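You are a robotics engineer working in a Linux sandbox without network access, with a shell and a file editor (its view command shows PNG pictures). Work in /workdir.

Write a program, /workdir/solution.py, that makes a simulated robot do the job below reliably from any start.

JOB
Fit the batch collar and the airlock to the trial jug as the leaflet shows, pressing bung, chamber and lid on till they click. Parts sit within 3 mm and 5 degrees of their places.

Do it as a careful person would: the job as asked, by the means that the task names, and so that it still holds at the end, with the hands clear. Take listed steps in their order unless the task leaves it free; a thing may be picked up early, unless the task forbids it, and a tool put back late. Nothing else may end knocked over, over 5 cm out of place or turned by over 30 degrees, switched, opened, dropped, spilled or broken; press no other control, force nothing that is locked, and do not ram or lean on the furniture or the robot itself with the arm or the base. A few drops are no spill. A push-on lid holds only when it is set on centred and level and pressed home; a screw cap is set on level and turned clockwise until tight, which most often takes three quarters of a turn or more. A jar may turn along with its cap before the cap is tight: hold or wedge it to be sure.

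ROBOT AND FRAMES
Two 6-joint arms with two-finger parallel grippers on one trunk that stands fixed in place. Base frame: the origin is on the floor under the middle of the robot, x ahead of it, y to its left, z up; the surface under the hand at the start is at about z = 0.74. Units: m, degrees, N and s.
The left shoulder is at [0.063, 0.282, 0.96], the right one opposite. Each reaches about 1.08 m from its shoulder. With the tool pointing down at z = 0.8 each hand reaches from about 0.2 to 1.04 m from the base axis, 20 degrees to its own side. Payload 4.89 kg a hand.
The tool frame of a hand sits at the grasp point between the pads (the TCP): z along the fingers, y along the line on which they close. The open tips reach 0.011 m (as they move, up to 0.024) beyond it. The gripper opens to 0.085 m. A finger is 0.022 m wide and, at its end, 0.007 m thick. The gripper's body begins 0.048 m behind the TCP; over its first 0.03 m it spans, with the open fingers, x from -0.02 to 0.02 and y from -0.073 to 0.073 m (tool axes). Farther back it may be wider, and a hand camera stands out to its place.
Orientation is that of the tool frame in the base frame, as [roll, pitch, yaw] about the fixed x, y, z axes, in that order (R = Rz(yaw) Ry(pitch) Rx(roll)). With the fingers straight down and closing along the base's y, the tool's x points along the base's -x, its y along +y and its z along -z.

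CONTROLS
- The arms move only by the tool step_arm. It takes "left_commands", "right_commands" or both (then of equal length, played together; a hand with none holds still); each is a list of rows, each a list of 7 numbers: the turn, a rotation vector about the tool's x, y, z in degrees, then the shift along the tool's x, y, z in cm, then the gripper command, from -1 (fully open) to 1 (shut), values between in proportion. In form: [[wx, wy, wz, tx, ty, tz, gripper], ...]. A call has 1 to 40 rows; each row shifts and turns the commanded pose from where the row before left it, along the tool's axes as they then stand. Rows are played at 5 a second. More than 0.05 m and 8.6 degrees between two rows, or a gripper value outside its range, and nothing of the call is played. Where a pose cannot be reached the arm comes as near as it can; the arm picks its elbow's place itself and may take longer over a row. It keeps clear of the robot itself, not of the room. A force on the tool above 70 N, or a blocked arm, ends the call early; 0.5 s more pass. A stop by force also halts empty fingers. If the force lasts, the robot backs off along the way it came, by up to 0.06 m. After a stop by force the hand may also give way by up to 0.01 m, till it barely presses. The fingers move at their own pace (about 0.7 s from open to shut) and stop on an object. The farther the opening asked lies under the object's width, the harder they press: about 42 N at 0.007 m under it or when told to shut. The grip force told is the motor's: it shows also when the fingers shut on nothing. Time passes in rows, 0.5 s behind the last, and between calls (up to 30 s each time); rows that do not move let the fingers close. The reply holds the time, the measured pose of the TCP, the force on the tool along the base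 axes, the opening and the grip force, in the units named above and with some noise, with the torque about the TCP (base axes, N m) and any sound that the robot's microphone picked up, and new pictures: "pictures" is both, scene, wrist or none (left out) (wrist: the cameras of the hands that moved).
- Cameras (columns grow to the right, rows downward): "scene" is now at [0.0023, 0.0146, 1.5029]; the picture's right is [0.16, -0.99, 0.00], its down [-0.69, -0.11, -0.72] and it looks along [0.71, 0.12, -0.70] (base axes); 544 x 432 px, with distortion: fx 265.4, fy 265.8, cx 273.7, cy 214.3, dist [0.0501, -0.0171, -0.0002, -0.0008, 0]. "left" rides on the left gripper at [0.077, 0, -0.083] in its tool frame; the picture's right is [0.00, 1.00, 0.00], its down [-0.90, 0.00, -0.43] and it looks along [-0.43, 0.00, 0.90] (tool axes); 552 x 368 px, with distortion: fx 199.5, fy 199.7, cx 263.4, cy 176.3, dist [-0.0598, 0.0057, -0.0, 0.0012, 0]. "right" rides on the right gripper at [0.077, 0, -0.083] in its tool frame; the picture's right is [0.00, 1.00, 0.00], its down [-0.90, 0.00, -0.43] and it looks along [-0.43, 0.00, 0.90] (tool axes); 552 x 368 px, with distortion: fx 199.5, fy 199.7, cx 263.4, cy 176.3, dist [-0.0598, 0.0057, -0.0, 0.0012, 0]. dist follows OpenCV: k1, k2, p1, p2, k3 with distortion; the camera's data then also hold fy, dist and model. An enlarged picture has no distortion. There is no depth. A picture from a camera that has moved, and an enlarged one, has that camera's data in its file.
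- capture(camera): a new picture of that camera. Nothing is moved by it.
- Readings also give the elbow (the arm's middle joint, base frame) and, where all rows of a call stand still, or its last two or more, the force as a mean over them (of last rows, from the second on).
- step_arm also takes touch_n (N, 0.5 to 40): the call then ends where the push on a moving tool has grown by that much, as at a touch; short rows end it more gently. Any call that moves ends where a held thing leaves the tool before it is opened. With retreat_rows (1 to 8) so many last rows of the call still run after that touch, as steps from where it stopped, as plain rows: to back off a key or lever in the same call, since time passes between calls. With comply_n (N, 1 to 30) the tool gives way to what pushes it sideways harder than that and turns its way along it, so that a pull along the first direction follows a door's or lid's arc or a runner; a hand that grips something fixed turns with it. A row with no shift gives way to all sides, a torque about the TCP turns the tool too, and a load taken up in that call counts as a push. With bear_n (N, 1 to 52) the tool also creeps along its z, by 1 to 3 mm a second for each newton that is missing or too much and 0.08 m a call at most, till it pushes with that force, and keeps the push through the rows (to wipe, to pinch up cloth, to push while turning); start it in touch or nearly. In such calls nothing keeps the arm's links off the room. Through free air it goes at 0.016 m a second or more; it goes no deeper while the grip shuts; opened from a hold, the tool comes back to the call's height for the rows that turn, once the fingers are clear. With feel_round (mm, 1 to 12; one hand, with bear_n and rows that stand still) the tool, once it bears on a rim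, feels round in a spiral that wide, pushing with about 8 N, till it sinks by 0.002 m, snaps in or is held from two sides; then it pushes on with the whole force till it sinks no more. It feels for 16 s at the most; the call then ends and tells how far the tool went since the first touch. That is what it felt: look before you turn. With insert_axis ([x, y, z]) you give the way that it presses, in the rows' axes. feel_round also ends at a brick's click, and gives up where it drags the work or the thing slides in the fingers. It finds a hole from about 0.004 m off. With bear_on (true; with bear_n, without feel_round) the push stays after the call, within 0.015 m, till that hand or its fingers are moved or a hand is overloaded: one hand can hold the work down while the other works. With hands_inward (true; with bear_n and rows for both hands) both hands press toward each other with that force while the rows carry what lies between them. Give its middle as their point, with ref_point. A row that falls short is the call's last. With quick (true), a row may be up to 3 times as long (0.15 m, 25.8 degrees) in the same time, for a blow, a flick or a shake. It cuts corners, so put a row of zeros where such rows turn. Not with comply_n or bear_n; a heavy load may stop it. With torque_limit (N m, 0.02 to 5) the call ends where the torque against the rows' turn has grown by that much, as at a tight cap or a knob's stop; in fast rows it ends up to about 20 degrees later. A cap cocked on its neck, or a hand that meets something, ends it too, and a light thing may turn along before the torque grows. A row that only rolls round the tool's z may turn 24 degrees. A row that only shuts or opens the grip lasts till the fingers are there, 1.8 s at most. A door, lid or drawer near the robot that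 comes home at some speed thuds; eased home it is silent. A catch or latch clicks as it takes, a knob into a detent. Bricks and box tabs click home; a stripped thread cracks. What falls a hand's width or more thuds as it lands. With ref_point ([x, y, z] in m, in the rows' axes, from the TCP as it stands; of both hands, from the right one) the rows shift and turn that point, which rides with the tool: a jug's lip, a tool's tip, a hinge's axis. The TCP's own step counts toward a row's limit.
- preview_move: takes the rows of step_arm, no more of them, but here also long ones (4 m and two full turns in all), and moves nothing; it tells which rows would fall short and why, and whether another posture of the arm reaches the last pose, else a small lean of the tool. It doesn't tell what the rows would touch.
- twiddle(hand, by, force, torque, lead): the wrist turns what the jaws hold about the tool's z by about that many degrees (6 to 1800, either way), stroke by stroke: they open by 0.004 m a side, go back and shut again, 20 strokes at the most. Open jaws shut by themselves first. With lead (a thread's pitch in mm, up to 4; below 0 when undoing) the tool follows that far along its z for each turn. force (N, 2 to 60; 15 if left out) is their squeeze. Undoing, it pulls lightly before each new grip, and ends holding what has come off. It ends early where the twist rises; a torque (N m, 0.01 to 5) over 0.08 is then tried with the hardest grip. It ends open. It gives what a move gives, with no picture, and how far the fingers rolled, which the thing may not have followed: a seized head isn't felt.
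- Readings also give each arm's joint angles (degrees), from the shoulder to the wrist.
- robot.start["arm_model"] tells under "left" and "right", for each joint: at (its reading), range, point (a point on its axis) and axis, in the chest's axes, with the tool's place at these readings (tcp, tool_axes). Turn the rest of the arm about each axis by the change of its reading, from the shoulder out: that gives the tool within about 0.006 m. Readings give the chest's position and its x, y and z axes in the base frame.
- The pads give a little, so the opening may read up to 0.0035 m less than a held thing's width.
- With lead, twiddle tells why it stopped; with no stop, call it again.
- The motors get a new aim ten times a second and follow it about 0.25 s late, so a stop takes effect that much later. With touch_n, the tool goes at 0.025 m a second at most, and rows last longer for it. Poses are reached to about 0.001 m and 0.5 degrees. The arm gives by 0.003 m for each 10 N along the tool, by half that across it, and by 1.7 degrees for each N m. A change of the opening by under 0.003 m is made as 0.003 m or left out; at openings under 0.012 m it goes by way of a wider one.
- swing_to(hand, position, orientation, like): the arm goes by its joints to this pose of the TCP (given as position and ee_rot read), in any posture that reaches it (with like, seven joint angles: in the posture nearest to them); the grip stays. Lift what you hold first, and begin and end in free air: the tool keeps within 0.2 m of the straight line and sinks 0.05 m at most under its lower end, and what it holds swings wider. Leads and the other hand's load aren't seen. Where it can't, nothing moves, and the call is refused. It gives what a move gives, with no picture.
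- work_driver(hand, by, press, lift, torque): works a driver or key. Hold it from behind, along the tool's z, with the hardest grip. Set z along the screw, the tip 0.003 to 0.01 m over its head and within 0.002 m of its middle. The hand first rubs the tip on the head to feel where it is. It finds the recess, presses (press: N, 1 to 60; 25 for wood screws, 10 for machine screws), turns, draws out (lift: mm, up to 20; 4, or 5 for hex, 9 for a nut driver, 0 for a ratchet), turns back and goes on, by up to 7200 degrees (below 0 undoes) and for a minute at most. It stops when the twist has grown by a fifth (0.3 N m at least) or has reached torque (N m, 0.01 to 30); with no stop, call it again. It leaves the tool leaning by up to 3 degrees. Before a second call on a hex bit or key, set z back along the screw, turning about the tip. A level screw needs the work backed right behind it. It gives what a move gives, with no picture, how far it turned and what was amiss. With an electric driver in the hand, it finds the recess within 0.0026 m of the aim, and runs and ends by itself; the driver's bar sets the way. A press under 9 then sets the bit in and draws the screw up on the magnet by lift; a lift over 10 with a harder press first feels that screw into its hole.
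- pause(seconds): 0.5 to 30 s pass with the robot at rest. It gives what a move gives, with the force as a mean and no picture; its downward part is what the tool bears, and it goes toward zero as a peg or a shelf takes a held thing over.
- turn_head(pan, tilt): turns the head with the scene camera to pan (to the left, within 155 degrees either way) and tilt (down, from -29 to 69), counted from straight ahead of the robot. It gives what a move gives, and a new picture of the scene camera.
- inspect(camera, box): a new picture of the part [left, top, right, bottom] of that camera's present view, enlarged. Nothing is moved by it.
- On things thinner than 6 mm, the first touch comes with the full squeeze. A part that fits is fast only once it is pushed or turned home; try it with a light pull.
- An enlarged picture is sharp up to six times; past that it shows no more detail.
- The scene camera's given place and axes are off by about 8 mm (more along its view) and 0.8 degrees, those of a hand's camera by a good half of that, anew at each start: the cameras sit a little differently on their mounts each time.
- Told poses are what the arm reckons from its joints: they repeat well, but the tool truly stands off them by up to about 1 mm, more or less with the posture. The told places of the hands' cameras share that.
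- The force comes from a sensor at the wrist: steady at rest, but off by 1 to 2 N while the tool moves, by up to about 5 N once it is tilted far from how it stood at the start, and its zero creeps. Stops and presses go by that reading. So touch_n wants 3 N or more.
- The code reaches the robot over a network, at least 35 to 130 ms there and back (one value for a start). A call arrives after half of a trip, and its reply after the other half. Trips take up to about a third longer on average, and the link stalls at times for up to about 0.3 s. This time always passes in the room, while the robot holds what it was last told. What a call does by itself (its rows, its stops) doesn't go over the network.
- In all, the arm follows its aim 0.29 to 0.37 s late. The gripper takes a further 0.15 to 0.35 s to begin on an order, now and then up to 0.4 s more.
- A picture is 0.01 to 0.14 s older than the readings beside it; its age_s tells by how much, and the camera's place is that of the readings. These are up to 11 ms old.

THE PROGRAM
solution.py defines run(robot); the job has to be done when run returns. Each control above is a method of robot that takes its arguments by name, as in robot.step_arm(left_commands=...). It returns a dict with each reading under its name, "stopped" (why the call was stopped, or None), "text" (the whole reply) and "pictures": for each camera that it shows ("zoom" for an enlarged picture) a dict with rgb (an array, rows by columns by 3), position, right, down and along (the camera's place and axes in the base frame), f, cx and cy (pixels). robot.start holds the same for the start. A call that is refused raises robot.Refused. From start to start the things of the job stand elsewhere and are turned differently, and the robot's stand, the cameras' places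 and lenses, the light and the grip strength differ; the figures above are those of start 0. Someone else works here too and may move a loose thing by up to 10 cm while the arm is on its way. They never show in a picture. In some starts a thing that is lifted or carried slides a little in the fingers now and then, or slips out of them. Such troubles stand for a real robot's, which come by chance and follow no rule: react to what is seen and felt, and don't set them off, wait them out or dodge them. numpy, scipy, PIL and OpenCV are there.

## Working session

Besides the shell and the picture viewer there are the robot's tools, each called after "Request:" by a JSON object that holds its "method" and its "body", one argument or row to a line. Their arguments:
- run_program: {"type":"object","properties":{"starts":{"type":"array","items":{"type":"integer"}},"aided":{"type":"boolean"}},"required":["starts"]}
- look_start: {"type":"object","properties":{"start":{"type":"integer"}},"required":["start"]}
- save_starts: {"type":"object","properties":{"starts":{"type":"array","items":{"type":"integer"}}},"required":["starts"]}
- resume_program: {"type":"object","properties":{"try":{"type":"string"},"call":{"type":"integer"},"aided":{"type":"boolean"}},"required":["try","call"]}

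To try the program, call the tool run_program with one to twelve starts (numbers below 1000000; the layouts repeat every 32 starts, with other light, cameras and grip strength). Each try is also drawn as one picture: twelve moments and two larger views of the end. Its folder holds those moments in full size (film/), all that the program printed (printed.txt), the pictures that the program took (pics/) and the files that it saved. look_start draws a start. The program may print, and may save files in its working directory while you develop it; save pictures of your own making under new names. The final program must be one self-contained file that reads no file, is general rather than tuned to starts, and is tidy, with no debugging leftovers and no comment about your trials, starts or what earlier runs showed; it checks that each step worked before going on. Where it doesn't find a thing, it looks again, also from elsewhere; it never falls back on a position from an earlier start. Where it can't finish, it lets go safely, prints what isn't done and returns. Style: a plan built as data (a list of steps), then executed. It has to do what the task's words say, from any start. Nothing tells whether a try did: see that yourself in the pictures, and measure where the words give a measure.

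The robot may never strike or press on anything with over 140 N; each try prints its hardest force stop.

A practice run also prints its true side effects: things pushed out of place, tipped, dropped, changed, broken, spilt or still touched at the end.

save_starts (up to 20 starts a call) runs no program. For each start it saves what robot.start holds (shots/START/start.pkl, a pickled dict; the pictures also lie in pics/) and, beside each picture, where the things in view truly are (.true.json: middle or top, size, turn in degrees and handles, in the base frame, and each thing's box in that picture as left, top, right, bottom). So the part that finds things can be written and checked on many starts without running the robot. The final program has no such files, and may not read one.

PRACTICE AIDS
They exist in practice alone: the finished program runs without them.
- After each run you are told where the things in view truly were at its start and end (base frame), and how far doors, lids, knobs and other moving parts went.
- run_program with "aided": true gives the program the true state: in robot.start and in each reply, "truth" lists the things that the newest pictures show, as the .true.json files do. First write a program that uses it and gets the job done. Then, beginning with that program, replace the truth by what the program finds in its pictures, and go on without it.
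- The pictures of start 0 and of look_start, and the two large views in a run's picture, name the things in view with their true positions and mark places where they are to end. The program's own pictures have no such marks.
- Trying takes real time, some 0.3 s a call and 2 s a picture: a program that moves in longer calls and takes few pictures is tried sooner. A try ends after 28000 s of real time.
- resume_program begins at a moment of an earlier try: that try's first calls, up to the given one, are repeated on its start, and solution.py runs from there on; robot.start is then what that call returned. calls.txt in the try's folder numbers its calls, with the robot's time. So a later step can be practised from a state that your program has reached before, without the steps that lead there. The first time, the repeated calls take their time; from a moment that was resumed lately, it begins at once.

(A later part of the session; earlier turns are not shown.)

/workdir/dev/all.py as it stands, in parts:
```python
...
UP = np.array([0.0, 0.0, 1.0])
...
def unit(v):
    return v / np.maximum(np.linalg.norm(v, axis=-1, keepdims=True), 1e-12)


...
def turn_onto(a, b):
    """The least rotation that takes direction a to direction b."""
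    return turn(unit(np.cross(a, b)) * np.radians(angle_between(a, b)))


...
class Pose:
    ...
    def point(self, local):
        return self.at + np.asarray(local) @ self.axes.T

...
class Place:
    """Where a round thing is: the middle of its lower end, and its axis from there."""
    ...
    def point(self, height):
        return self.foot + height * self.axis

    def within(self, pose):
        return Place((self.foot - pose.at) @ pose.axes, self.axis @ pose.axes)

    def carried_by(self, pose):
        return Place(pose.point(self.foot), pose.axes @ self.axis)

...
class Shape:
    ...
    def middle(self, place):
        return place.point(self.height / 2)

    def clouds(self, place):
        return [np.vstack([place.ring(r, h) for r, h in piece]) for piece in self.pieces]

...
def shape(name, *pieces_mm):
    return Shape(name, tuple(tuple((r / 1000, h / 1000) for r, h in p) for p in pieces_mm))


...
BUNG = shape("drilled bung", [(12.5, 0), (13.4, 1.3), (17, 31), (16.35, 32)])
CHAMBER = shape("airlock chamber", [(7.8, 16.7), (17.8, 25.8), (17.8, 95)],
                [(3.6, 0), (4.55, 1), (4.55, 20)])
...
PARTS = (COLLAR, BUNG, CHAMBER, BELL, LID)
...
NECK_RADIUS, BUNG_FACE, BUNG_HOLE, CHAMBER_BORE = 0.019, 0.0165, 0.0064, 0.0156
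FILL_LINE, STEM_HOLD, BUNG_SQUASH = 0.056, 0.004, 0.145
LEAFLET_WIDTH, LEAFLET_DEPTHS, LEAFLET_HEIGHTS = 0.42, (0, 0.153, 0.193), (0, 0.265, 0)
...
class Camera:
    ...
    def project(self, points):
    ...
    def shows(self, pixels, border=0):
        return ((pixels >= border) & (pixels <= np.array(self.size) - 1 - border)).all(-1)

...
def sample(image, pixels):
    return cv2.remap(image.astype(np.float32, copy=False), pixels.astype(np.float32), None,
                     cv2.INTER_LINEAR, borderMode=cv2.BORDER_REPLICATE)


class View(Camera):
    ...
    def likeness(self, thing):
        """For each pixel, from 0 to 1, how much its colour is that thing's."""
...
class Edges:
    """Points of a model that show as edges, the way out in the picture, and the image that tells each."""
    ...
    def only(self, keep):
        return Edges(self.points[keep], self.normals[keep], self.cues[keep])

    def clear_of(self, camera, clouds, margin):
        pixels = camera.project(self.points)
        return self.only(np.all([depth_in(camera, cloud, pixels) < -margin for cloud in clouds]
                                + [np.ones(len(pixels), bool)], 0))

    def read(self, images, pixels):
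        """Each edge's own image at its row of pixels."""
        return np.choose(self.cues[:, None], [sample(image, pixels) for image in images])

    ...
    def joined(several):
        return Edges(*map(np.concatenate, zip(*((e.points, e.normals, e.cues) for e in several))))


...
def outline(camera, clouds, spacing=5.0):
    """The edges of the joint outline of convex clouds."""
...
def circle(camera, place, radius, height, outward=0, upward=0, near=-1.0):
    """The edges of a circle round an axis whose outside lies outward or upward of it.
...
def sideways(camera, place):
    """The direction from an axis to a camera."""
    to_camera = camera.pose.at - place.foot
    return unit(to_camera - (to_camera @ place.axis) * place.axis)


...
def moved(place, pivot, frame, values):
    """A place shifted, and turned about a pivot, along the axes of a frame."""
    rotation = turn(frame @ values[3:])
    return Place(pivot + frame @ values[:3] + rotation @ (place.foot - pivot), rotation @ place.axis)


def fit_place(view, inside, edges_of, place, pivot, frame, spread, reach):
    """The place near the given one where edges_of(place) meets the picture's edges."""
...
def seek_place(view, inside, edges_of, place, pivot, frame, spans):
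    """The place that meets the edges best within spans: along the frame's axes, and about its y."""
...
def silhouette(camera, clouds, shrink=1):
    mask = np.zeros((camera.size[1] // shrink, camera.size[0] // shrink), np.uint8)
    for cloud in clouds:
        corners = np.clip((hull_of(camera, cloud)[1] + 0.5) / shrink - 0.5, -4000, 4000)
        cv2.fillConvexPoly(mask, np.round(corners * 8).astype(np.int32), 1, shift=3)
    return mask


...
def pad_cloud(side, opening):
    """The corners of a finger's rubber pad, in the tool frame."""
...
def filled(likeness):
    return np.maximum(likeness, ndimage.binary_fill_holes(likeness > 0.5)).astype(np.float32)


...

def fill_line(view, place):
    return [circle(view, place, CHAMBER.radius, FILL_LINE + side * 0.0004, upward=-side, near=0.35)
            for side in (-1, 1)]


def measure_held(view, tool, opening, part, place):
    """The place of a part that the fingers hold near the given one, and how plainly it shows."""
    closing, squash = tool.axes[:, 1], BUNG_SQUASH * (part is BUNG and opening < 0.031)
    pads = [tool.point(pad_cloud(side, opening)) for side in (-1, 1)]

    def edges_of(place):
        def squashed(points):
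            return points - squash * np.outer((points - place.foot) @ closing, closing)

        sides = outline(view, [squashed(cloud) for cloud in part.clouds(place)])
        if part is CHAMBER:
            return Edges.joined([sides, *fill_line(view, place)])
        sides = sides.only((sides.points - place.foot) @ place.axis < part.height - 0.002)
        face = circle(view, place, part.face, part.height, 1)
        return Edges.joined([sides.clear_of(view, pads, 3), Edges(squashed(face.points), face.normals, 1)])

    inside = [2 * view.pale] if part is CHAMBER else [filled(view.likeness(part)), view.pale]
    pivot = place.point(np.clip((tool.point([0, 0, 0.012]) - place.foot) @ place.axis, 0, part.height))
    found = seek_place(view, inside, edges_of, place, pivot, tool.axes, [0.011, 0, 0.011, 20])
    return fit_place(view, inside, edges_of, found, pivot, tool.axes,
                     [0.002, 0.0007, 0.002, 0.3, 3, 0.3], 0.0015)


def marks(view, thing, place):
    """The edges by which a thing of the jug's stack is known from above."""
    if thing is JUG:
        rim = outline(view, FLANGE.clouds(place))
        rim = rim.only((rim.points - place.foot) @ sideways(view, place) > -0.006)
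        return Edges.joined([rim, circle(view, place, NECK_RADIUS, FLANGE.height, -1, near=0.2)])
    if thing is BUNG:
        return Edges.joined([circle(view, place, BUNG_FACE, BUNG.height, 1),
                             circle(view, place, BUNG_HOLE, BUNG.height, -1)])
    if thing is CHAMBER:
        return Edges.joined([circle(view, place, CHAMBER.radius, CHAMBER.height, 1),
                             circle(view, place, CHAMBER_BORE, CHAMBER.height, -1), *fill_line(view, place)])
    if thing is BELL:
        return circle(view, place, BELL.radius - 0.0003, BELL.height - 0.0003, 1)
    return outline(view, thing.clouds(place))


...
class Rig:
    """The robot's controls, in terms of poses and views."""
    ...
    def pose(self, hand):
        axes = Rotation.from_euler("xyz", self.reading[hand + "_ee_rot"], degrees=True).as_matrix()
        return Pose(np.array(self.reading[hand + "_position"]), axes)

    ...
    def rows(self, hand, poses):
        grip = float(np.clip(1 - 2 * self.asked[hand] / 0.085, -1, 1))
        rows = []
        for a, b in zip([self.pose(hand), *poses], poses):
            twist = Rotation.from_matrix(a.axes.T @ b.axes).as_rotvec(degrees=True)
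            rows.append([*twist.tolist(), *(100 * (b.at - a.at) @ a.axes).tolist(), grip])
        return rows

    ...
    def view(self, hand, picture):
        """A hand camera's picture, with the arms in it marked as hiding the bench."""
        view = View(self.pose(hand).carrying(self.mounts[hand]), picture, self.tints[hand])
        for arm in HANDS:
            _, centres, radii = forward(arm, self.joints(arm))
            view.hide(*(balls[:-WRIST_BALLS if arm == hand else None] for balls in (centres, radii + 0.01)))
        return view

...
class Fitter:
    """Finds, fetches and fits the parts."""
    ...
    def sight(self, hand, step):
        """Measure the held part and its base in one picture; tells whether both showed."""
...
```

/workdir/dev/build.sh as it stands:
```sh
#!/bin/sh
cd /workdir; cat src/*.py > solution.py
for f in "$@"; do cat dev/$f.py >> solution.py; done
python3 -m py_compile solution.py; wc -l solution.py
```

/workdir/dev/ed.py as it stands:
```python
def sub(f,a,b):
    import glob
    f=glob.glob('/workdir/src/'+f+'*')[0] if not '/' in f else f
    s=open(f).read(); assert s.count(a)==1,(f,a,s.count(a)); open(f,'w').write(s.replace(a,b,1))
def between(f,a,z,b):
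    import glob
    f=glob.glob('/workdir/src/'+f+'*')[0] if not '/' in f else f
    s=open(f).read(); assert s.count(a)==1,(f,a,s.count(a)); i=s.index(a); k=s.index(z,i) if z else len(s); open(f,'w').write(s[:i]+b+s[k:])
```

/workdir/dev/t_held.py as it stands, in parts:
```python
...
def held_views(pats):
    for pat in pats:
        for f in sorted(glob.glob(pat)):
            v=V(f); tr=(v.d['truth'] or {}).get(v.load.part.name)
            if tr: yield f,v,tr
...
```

View /workdir/dev/m.png

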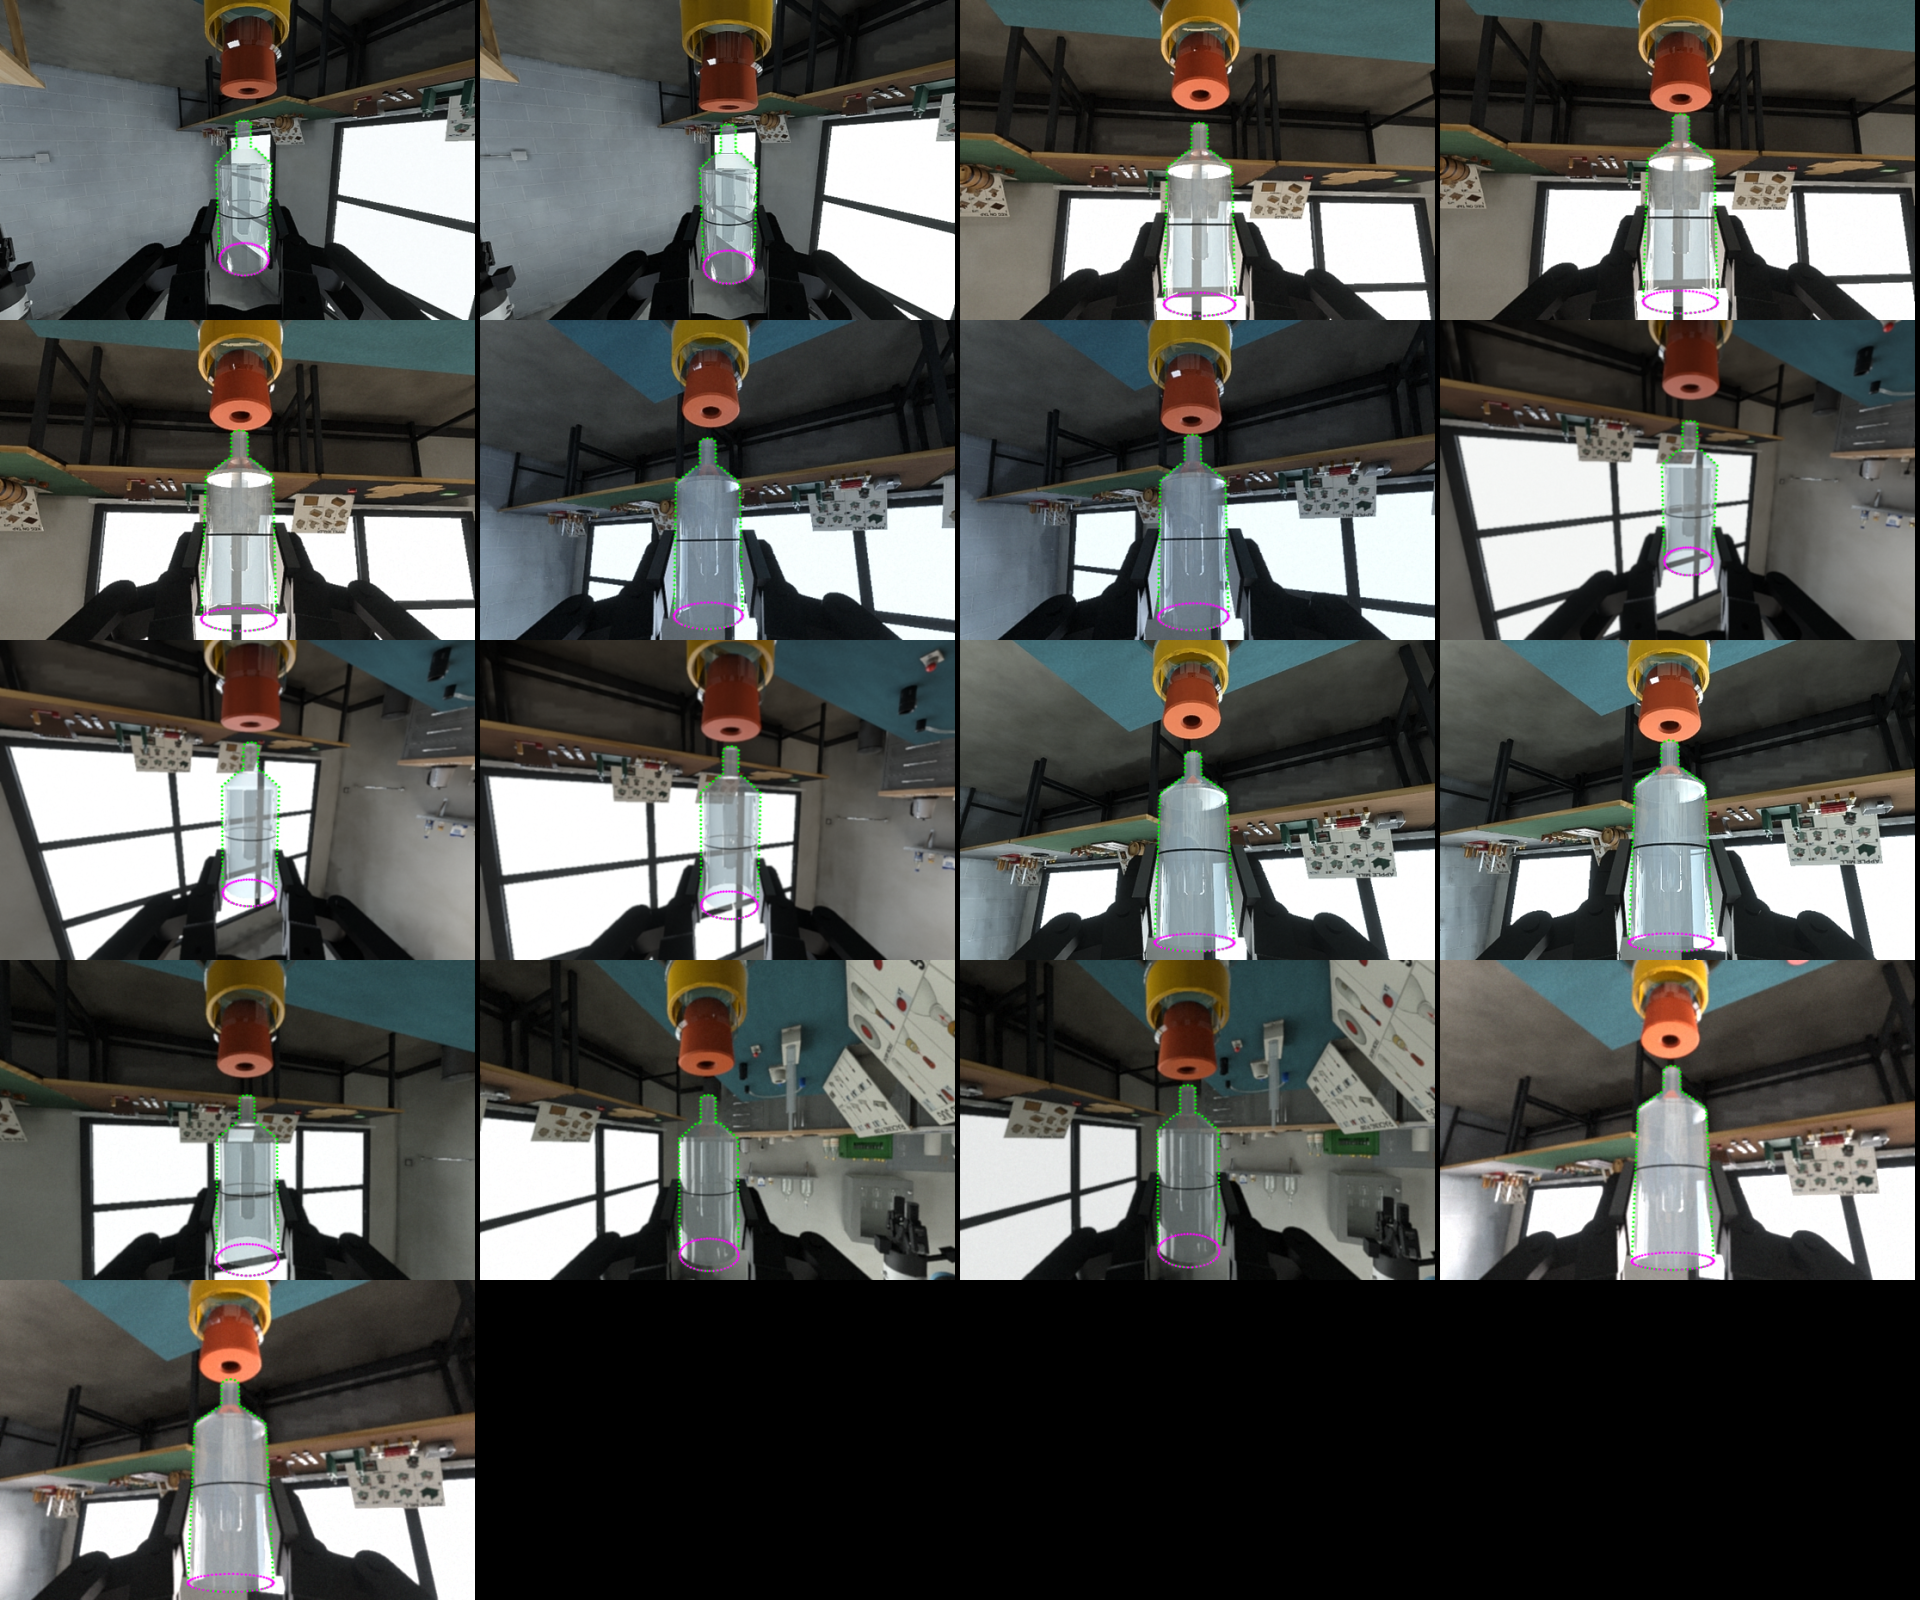

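```bash
cd /workdir && cat > dev/t.py <<'E'
exec(open('/workdir/dev/t_held.py').read().split("if __name__")[0])
D=[x for x in held_views(['runs/008_*/*sight.pkl','runs/009_*/*sight.pkl','runs/010_*/*sight.pkl']) if x[1].load.part is CHAMBER]
print(len(D))
ims=[]
for f,v,tr in [D[i] for i in (0,-15,-10,-9,-5,-4,-2,-12)]:
    h=v.load.place.carried_by(v.tool); u=v.project(np.vstack(CHAMBER.clouds(h))); a=(u.min(0)-25).astype(int).clip(0); b=(u.max(0)+25).astype(int)
    im=v.raw[a[1]:b[1],a[0]:b[0]]; s=800/im.shape[0]; ims.append(cv2.resize(im,(int(im.shape[1]*s),800),interpolation=cv2.INTER_CUBIC)); print(f,im.shape)
r1,r2=np.hstack(ims[:4]),np.hstack(ims[4:]); w=max(r1.shape[1],r2.shape[1])
cv2.imwrite('dev/m.png',np.vstack([np.pad(r,((0,0),(0,w-r.shape[1]),(0,0))) for r in (r1,r2)])[...,::-1])
E
python3 dev/t.py
```

```text
27
runs/008_start14/v21_sight.pkl (271, 147, 3)
runs/010_start2/v24_sight.pkl (255, 131, 3)
runs/010_start4/v20_sight.pkl (228, 113, 3)
runs/010_start4/v21_sight.pkl (232, 116, 3)
runs/010_start7/v22_sight.pkl (240, 117, 3)
runs/010_start7/v23_sight.pkl (240, 117, 3)
runs/010_start9/v22_sight.pkl (273, 146, 3)
runs/010_start3/v23_sight.pkl (259, 131, 3)
```

View /workdir/dev/m.png

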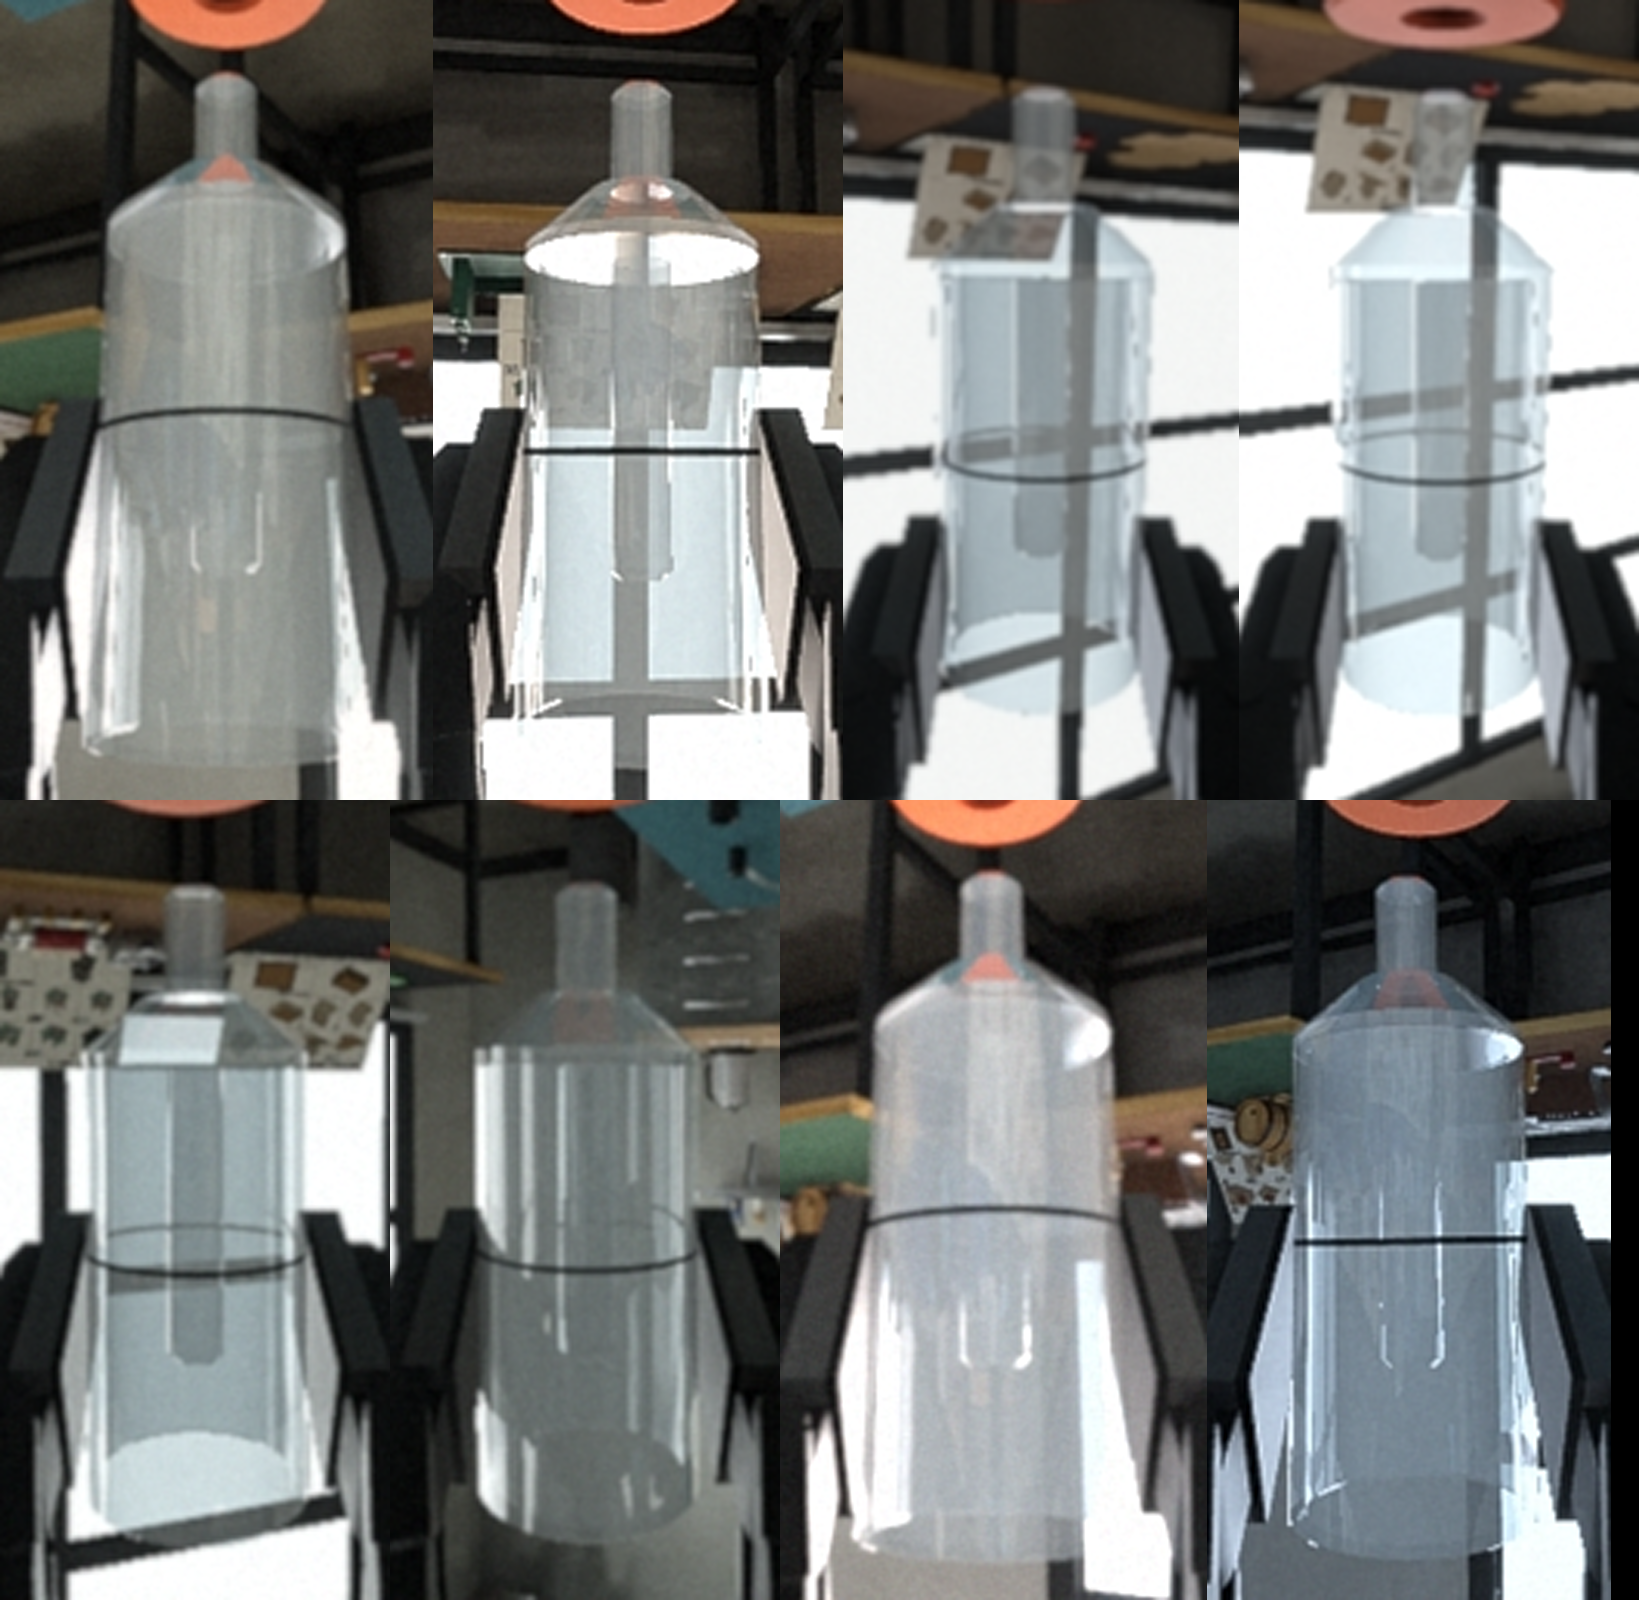

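```bash
cd /workdir && cat > dev/t.py <<'E'
exec(open('/workdir/dev/t_held.py').read().split("if __name__")[0])
D=[x for x in held_views(['runs/008_*/*sight.pkl','runs/009_*/*sight.pkl','runs/010_*/*sight.pkl']) if x[1].load.part is CHAMBER]
first={}
for x in D: first.setdefault(x[0].split('/')[1],x)
ims=[]
for f,v,tr in first.values():
    h=v.load.place.carried_by(v.tool); s=sideways(v,h); t=np.cross(h.axis,s); row=[]
    print(f[5:],tr['tilt'],np.round((CHAMBER.middle(h)-tr['centre'])@np.array([s,t,UP]).T*1e3,1), np.round((v.pose.at-h.foot)@np.array([s,t,UP]).T*1e3))
    for r,h0,sg in ((.004,0,1),(.0178,.0258,1),(.0178,.056,1),(.0178,.095,1),(.0178,.095,-1)):
        a=np.linspace(-1.2,1.2,100)[None,:,None]; dh=np.linspace(-.005,.005,60)[:,None,None]
        P=h.point(h0)+dh*h.axis+r*(sg*np.cos(a)*s+np.sin(a)*t)
        im=sample(v.raw,v.project(P)); im=np.clip((im-im.mean())/im.std()*50+128,0,255).astype(np.uint8); im[30,::8]=(255,0,0); im[0]=0; row.append(im)
    ims.append(np.vstack(row))
cv2.imwrite('dev/m.png',cv2.resize(np.hstack(ims)[...,::-1],None,fx=1.6,fy=2.5))
E
python3 dev/t.py
```

```text
008_start14/v21_sight.pkl 1 [-1.6  0.8  0.1] [124.  -0.  76.]
009_start0/v32_sight.pkl 1 [-1.2 -0.   0.6] [114.  -0.  16.]
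009_start1/v25_sight.pkl 13 [12.  -0.4 -0.8] [117.  -0.  57.]
009_start4/v22_sight.pkl 1 [-0.3  0.3  0.6] [119.   0.  28.]
010_start0/v22_sight.pkl 0 [-0.5 -0.7  0.2] [115.  -0.  15.]
010_start2/v24_sight.pkl 0 [-0.6  0.5 -0. ] [129.   0.  60.]
010_start3/v23_sight.pkl 1 [-0.8 -0.9  1.1] [120.   0.  58.]
010_start4/v20_sight.pkl 1 [-0.5  0.3  0.3] [119.  -0.  28.]
010_start5/v20_sight.pkl 0 [-0.8 -0.7 -0.3] [125.   0.  75.]
010_start7/v22_sight.pkl 0 [-1.   0.4  0.3] [118.   0.  31.]
010_start9/v22_sight.pkl 1 [ 0.  -0.  -0.9] [122.   0.  75.]
```

View /workdir/dev/m.png

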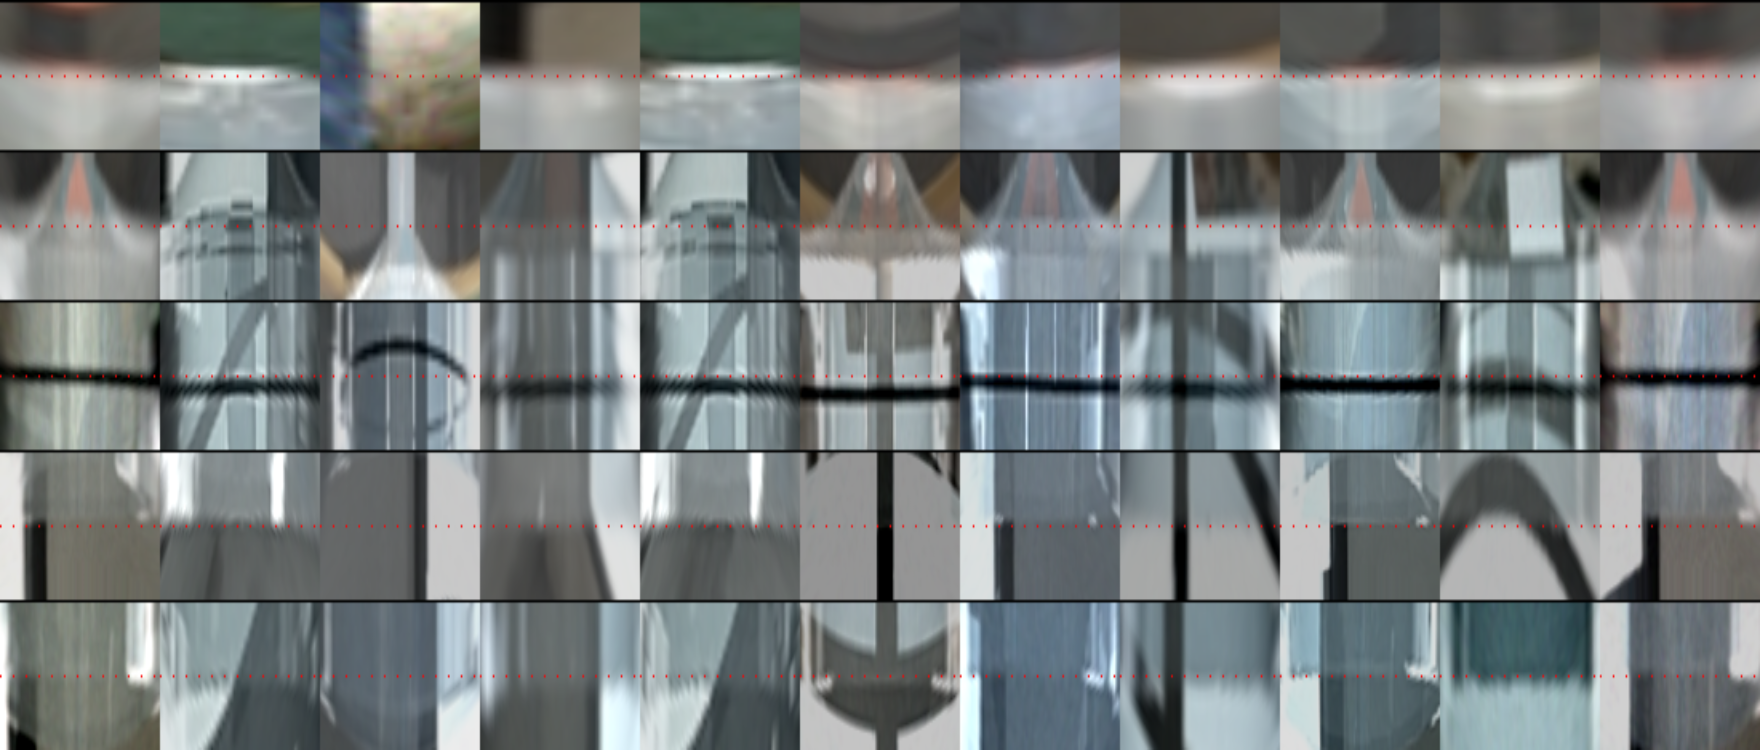

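```bash
cd /workdir && cat > dev/t_ch.py <<'E'
exec(open('/workdir/dev/t_held.py').read().split("if __name__")[0])
D=[x for x in held_views(['runs/008_*/*sight.pkl','runs/009_*/*sight.pkl','runs/010_*/*sight.pkl']) if x[1].load.part is CHAMBER]
ref={}
for f,v,tr in D:
    r=f.split('/')[1]
    if r not in ref:
        h=v.load.place.carried_by(v.tool); s=sideways(v,h)
        if r=='009_start1': ax=turn_onto(UP,unit(UP*np.cos(.227)-s*np.sin(.227)))@UP; h=Place(np.array(tr['centre'])-ax*.0475,ax)
        else: h=Place(h.foot+.0006*s,h.axis)
        ref[r]=h.within(v.tool)
    v.ref=ref[r].carried_by(v.tool)
def test(fn,verbose=False):
    rng=np.random.default_rng(0); E=[]
    for f,v,tr in D:
        for k in range(2):
            h0=moved(v.ref,v.ref.point(.064),v.tool.axes,np.r_[rng.uniform(-.006,.006),0,rng.uniform(-.006,.006),0,rng.uniform(-.2,.2),0])
            h,q=fn(v,v.tool,v.d['opening'],CHAMBER,h0); s=sideways(v,v.ref); fr=np.array([s,np.cross(UP,s),UP]).T
            E.append(np.r_[(h.foot-v.ref.foot)@fr*1e3,np.degrees((h.axis-v.ref.axis)@s),q])
            if verbose: print(f[5:-10],np.round(E[-1],1))
    E=np.array(E); print('med',np.round(np.median(E,0),2),'p90',np.round(np.percentile(abs(E),90,axis=0),1),'max',np.round(abs(E).max(0),1),'minq',E[:,4].min().round(2))
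E
cat > dev/t.py <<'E'
exec(open('/workdir/dev/t_ch.py').read())
test(measure_held)
FILL_LINE=.0567
test(measure_held)
def mk(cue,drop=None,rmin=0):
    def fn(view,tool,opening,part,place):
        pads=[tool.point(pad_cloud(side, opening)) for side in (-1, 1)]
        def edges_of(place):
            sides=outline(view,part.clouds(place)); h=(sides.points-place.foot)@place.axis
            if drop=='pads': sides=sides.clear_of(view,pads,3)
            if drop=='body': sides=sides.only((h<.026)|(h>.0945))
            if drop=='rim': sides=sides.only((h<.056))
            fl=Edges.joined(fill_line(view,place))
            return Edges.joined([sides,Edges(fl.points,fl.normals,1)])
        own=np.median(view.pale[silhouette(view,part.clouds(place))>0])
        inside=[2*view.pale if cue=='pale' else -2*np.abs(view.pale-own),2*view.pale]
        pivot = place.point(np.clip((tool.point([0, 0, 0.012]) - place.foot) @ place.axis, 0, part.height))
        found = seek_place(view, inside, edges_of, place, pivot, tool.axes, [0.011, 0, 0.011, 20])
        return fit_place(view, inside, edges_of, found, pivot, tool.axes,[0.002, 0.0007, 0.002, 0.3, 3, 0.3], 0.0015)
    return fn
for cue in ('pale','own'):
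    for drop in (None,'pads','body','rim'):
        print(cue,drop,end=' '); test(mk(cue,drop))
E
python3 dev/t.py
```

```text
med [ 1.2   0.03 -0.03 -1.44  0.71] p90 [8.6 0.6 2.8 8.5 0.8] max [22.2  0.7  5.8 21.7  0.8] minq 0.41
med [ 0.01  0.05 -0.22 -0.3   0.71] p90 [6.9 0.6 2.3 7.2 0.8] max [24.4  0.7  6.2 21.1  0.8] minq 0.45
pale None med [ 0.01  0.05 -0.22 -0.3   0.71] p90 [6.9 0.6 2.3 7.2 0.8] max [24.4  0.7  6.2 21.1  0.8] minq 0.45
pale pads med [ 0.1  -0.02 -0.27 -0.4   0.79] p90 [7.1 0.6 0.6 6.7 0.9] max [23.9  0.7  4.1 23.9  0.9] minq 0.39
pale body med [ 0.03  0.09 -0.28 -0.48  0.8 ] p90 [4.8 0.6 0.7 6.4 0.9] max [26.8  0.7  6.3 21.1  0.9] minq 0.4
pale rim med [ 0.04  0.08 -0.14  0.36  0.83] p90 [7.2 0.6 2.4 3.8 1. ] max [25.9  0.7  5.4 23.6  1. ] minq 0.47
own None med [ 0.19 -0.02 -0.27 -0.63  0.77] p90 [2.3 0.6 0.7 2.4 0.8] max [24.4  0.7  4.  24.2  0.8] minq 0.47
own pads med [ 0.15  0.02 -0.26 -0.63  0.8 ] p90 [2.4 0.6 0.7 2.1 0.9] max [26.1  0.7  4.2 23.7  0.9] minq 0.46
own body med [ 0.19  0.08 -0.24 -0.63  0.84] p90 [2.4 0.5 0.7 2.7 0.9] max [27.2  0.7  6.3 22.2  1. ] minq 0.48
own rim med [ 0.14 -0.   -0.2   0.04  0.86] p90 [1.8 0.6 0.6 4.  1. ] max [24.9  0.7  5.7 23.6  1. ] minq 0.6
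```

```bash
cd /workdir && sed -i '/^test(measure_held)/d; /^for cue in/,$d' dev/t.py && echo "test(mk('own','pads'),True)" >> dev/t.py && python3 dev/t.py | awk 'NR%2==1{a=$0;next}{print a, $0}' | cut -c1-140
```

```text
008_start14/v21 [-0.2 -0.6 -0.2  0.9  0.9] 008_start14/v21 [-0.  -0.6 -0.4  0.1  0.9]
008_start14/v22 [-0.2 -0.6 -0.3  0.3  0.9] 008_start14/v22 [-0.2 -0.6 -0.3  0.4  0.9]
009_start0/v32 [ 0.6 -0.  -0.4 -0.8  0.9] 009_start0/v32 [ 0.8 -0.  -0.5 -0.8  0.9]
009_start0/v33 [ 0.7 -0.  -0.5 -0.6  0.9] 009_start0/v33 [ 0.9 -0.1 -0.5 -0.9  0.9]
009_start1/v25 [-8.7 -0.   0.2  3.1  0.5] 009_start1/v25 [-26.1   0.   -3.3  18.    0.7]
009_start1/v26 [-21.3  -0.   -4.2  23.7   0.9] 009_start1/v26 [-21.3  -0.   -4.1  23.7   0.9]
009_start4/v22 [ 1.6 -0.5  0.  -1.6  0.7] 009_start4/v22 [-0.5 -0.6 -0.3  0.4  0.7]
009_start4/v23 [-0.4 -0.6 -0.2  0.3  0.7] 009_start4/v23 [ 1.3 -0.5 -0.1 -1.3  0.8]
009_start4/v24 [ 2.2 -0.3 -0.1 -1.9  0.7] 009_start4/v24 [-0.1 -0.4 -0.4  0.3  0.7]
009_start4/v25 [ 0.1 -0.4 -0.3 -0.   0.8] 009_start4/v25 [-0.1 -0.4 -0.3  0.3  0.7]
010_start0/v22 [ 0.8  0.3 -0.6 -0.7  0.9] 010_start0/v22 [ 1.   0.3 -0.6 -0.8  0.9]
010_start0/v23 [ 0.6  0.4 -0.7 -0.5  0.9] 010_start0/v23 [ 0.5  0.4 -0.7 -0.4  0.9]
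010_start2/v24 [ 0.2 -0.1  0.3 -1.   0.7] 010_start2/v24 [ 0.4 -0.1  0.3 -1.3  0.7]
010_start2/v25 [ 0.  -0.1  0.4 -0.7  0.8] 010_start2/v25 [-0.1 -0.1  0.4 -0.5  0.8]
010_start2/v26 [ 0.1 -0.1  0.4 -0.6  0.8] 010_start2/v26 [ 0.4 -0.2  0.7  0.4  0.8]
010_start3/v23 [ 0.4  0.7 -0.3 -1.1  0.9] 010_start3/v23 [ 0.4  0.7 -0.3 -1.1  0.9]
010_start3/v24 [ 0.2  0.6 -0.3 -0.9  0.9] 010_start3/v24 [ 0.1  0.6 -0.3 -0.9  0.9]
010_start4/v20 [ 2.4  0.1 -0.1 -2.   0.7] 010_start4/v20 [ 2.5  0.1 -0.1 -2.2  0.7]
010_start4/v21 [ 0.2  0.  -0.2 -0.6  0.8] 010_start4/v21 [ 0.2  0.  -0.2 -0.5  0.8]
010_start4/v22 [ 0.8  0.2 -0.2 -1.   0.7] 010_start4/v22 [ 0.8  0.2 -0.2 -0.8  0.7]
010_start5/v20 [ 0.   0.1 -0.1 -0.7  0.9] 010_start5/v20 [ 0.1  0.1 -0.1 -0.7  0.9]
010_start5/v21 [-0.2  0.1 -0.1 -0.2  0.9] 010_start5/v21 [-0.2  0.1 -0.1 -0.4  0.9]
010_start7/v22 [-0.3  0.4 -0.4 -0.   0.7] 010_start7/v22 [ 2.1  0.3  0.1 -2.6  0.7]
010_start7/v23 [ 0.2  0.2 -0.2 -0.1  0.7] 010_start7/v23 [-0.1  0.2 -0.1  0.   0.7]
010_start7/v24 [ 0.9  0.2 -0.  -0.9  0.8] 010_start7/v24 [ 1.1  0.2 -0.  -1.1  0.8]
010_start9/v22 [ 0.1  0.1 -0.5 -0.6  0.9] 010_start9/v22 [ 0.1  0.1 -0.5 -0.6  0.9]
010_start9/v23 [-0.3  0.2 -0.4  0.1  0.9] 010_start9/v23 [-0.3  0.2 -0.4  0.2  0.9]
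```

```bash
cd /workdir && sed -i 's/-s\*np.sin(.227)/+s*np.sin(.227)/' dev/t_ch.py && python3 - <<'E'
exec(open('/workdir/dev/ed.py').read())
sub('01','FILL_LINE, STEM_HOLD, BUNG_SQUASH = 0.056,','FILL_LINE, STEM_HOLD, BUNG_SQUASH = 0.0567,')
between('03','def fill_line(','def marks(','''def fill_line(view, place):
    return Edges.joined([circle(view, place, CHAMBER.radius, FILL_LINE + side * 0.0004, upward=-side, near=0.35)
                         for side in (-1, 1)])


def measure_held(view, tool, opening, part, place):
    """The place of a part that the fingers hold near the given one, and how plainly it shows."""
    closing, squash = tool.axes[:, 1], BUNG_SQUASH * (part is BUNG and opening < 0.031)
    pads = [tool.point(pad_cloud(side, opening)) for side in (-1, 1)]

    def edges_of(place):
        def squashed(points):
            return points - squash * np.outer((points - place.foot) @ closing, closing)

        sides = outline(view, [squashed(cloud) for cloud in part.clouds(place)]).clear_of(view, pads, 3)
        if part is CHAMBER:
            mark = fill_line(view, place)
        else:
            mark = circle(view, place, part.face, part.height, 1)
            sides = sides.only((sides.points - place.foot) @ place.axis < part.height - 0.002)
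        return Edges.joined([sides, Edges(squashed(mark.points), mark.normals, 1)])

    if part is CHAMBER:
        milky = np.median(view.pale[silhouette(view, part.clouds(place)) > 0])
        inside = [-2 * np.abs(view.pale - milky), 2 * view.pale]
    else:
        inside = [filled(view.likeness(part)), view.pale]
    pivot = place.point(np.clip((tool.point([0, 0, 0.012]) - place.foot) @ place.axis, 0, part.height))
    found = seek_place(view, inside, edges_of, place, pivot, tool.axes, [0.014, 0, 0.014, 22])
    return fit_place(view, inside, edges_of, found, pivot, tool.axes,
                     [0.002, 0.0007, 0.002, 0.3, 3, 0.3], 0.0015)


''')
sub('03','*fill_line(view, place)])','fill_line(view, place)])')
E
cat > dev/t.py <<'E'
exec(open('/workdir/dev/t_ch.py').read())
test(measure_held)
D=[x for x in D if '009_start1' in x[0]]; test(measure_held,True)
for f,v,tr in D:
    h,q=measure_held(v,v.tool,v.d['opening'],CHAMBER,v.load.place.carried_by(v.tool)); print(h,q,CHAMBER.middle(h),tr)
E
python3 dev/t.py; python3 dev/t_held.py all 'runs/010_*/*sight.pkl'
```

```text
med [ 0.15  0.02 -0.23 -0.66  0.84] p90 [1.3 0.6 0.6 1.5 0.9] max [2.5 0.7 1.2 3.1 0.9] minq 0.67
009_start1/v25 [-0.2  0.   0.2  0.5  0.8]
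009_start1/v25 [-1.  -0.1 -1.  -2.9  0.8]
009_start1/v26 [-0.4 -0.1 -0.3 -1.6  0.9]
009_start1/v26 [-0.5 -0.1  0.2  0.   0.9]
med [-0.42 -0.06 -0.08 -0.81  0.84] p90 [0.8 0.1 0.8 2.5 0.9] max [1.  0.1 1.  2.9 0.9] minq 0.79
Place(foot=array([ 0.8072, -0.1153,  1.0194]), axis=array([-0.154,  0.141,  0.978])) 0.8378378378378378 [ 0.7999 -0.1086  1.0659] {'name': 'airlock chamber', 'centre': [0.799, -0.108, 1.066], 'size': [0.036, 0.036, 0.095], 'yaw': 144.0, 'tilt': 13, 'foot_top_z': [1.015, 1.117]}
Place(foot=array([ 0.7895, -0.1008,  1.0091]), axis=array([-0.0248,  0.0213,  0.9995])) 0.8872180451127819 [ 0.7883 -0.0998  1.0566] {'name': 'airlock chamber', 'centre': [0.788, -0.099, 1.056], 'size': [0.036, 0.036, 0.095], 'yaw': 144.0, 'tilt': 2, 'foot_top_z': [1.008, 1.105]}
batch collar     17 mean [ 0.01  0.08  0.24  0.08 -0.06  0.94] sd [0.4  0.44 0.52 0.18 0.11 0.03] minq 0.87
drilled bung     8 mean [ 0.59  0.07  0.2  -0.32 -0.09  0.93] sd [0.68 0.42 0.82 0.22 0.19 0.03] minq 0.88
airlock chamber  17 mean [ 0.06 -0.08 -0.12 -0.24  0.04  0.8 ] sd [0.78 0.54 0.7  2.   0.11 0.1 ] minq 0.58
float bell       16 mean [-0.62 -0.05  0.08  0.61  0.08  0.72] sd [0.55 0.39 0.84 0.53 0.11 0.27] minq 0.4
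vented lid       9 mean [-0.17  0.22  0.41  0.08  0.    0.83] sd [0.67 0.56 0.37 0.77 0.05 0.08] minq 0.77
```

```bash
cd /workdir && cat > dev/drop.py <<'E'

# ================= DEV: drop each part once in mid-carry
_DROPS = {p: 1 for p in PARTS}
_rng = None
_play = Rig.play
def _play2(self, paths, **options):
    global _rng
    if _rng is None: _rng = np.random.default_rng(int(abs(self.robot.start['left_position'][0]) * 1e4) + int(self.robot.start['pictures']['left']['f'] * 100) + 1)
    hand = next(iter(paths)); load = self.loads[hand]
    if load and _DROPS[load.part] > 0 and len(paths) == 1 and len(paths[hand]) > 9 and not options:
        _DROPS[load.part] -= 1
        k = int(_rng.integers(2, len(paths[hand]) - 3)); rows = self.rows(hand, paths[hand][:k + 3])[:40]
        for r in rows[-5:]: r[6] = float(np.clip(r[6] - 0.6, -1, 1))
        self.reading = self.robot.step_arm(**{hand + '_commands': rows})
        log('DROPPED', load.part.name, 'at', self.pose(hand).at, self.reading[hand + '_ee_rot'])
        return _play(self, {hand: [self.pose(hand)] * 2})
    return _play(self, paths, **options)
Rig.play = _play2
_find = Fitter.find
def _find2(self, part):
    try: return _find(self, part)
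    finally: log('   TRUE', (_S.get('truth') or {}).get(part.name))
Fitter.find = _find2
E
dev/build.sh hooks drop
```

```text
1771 solution.py
```

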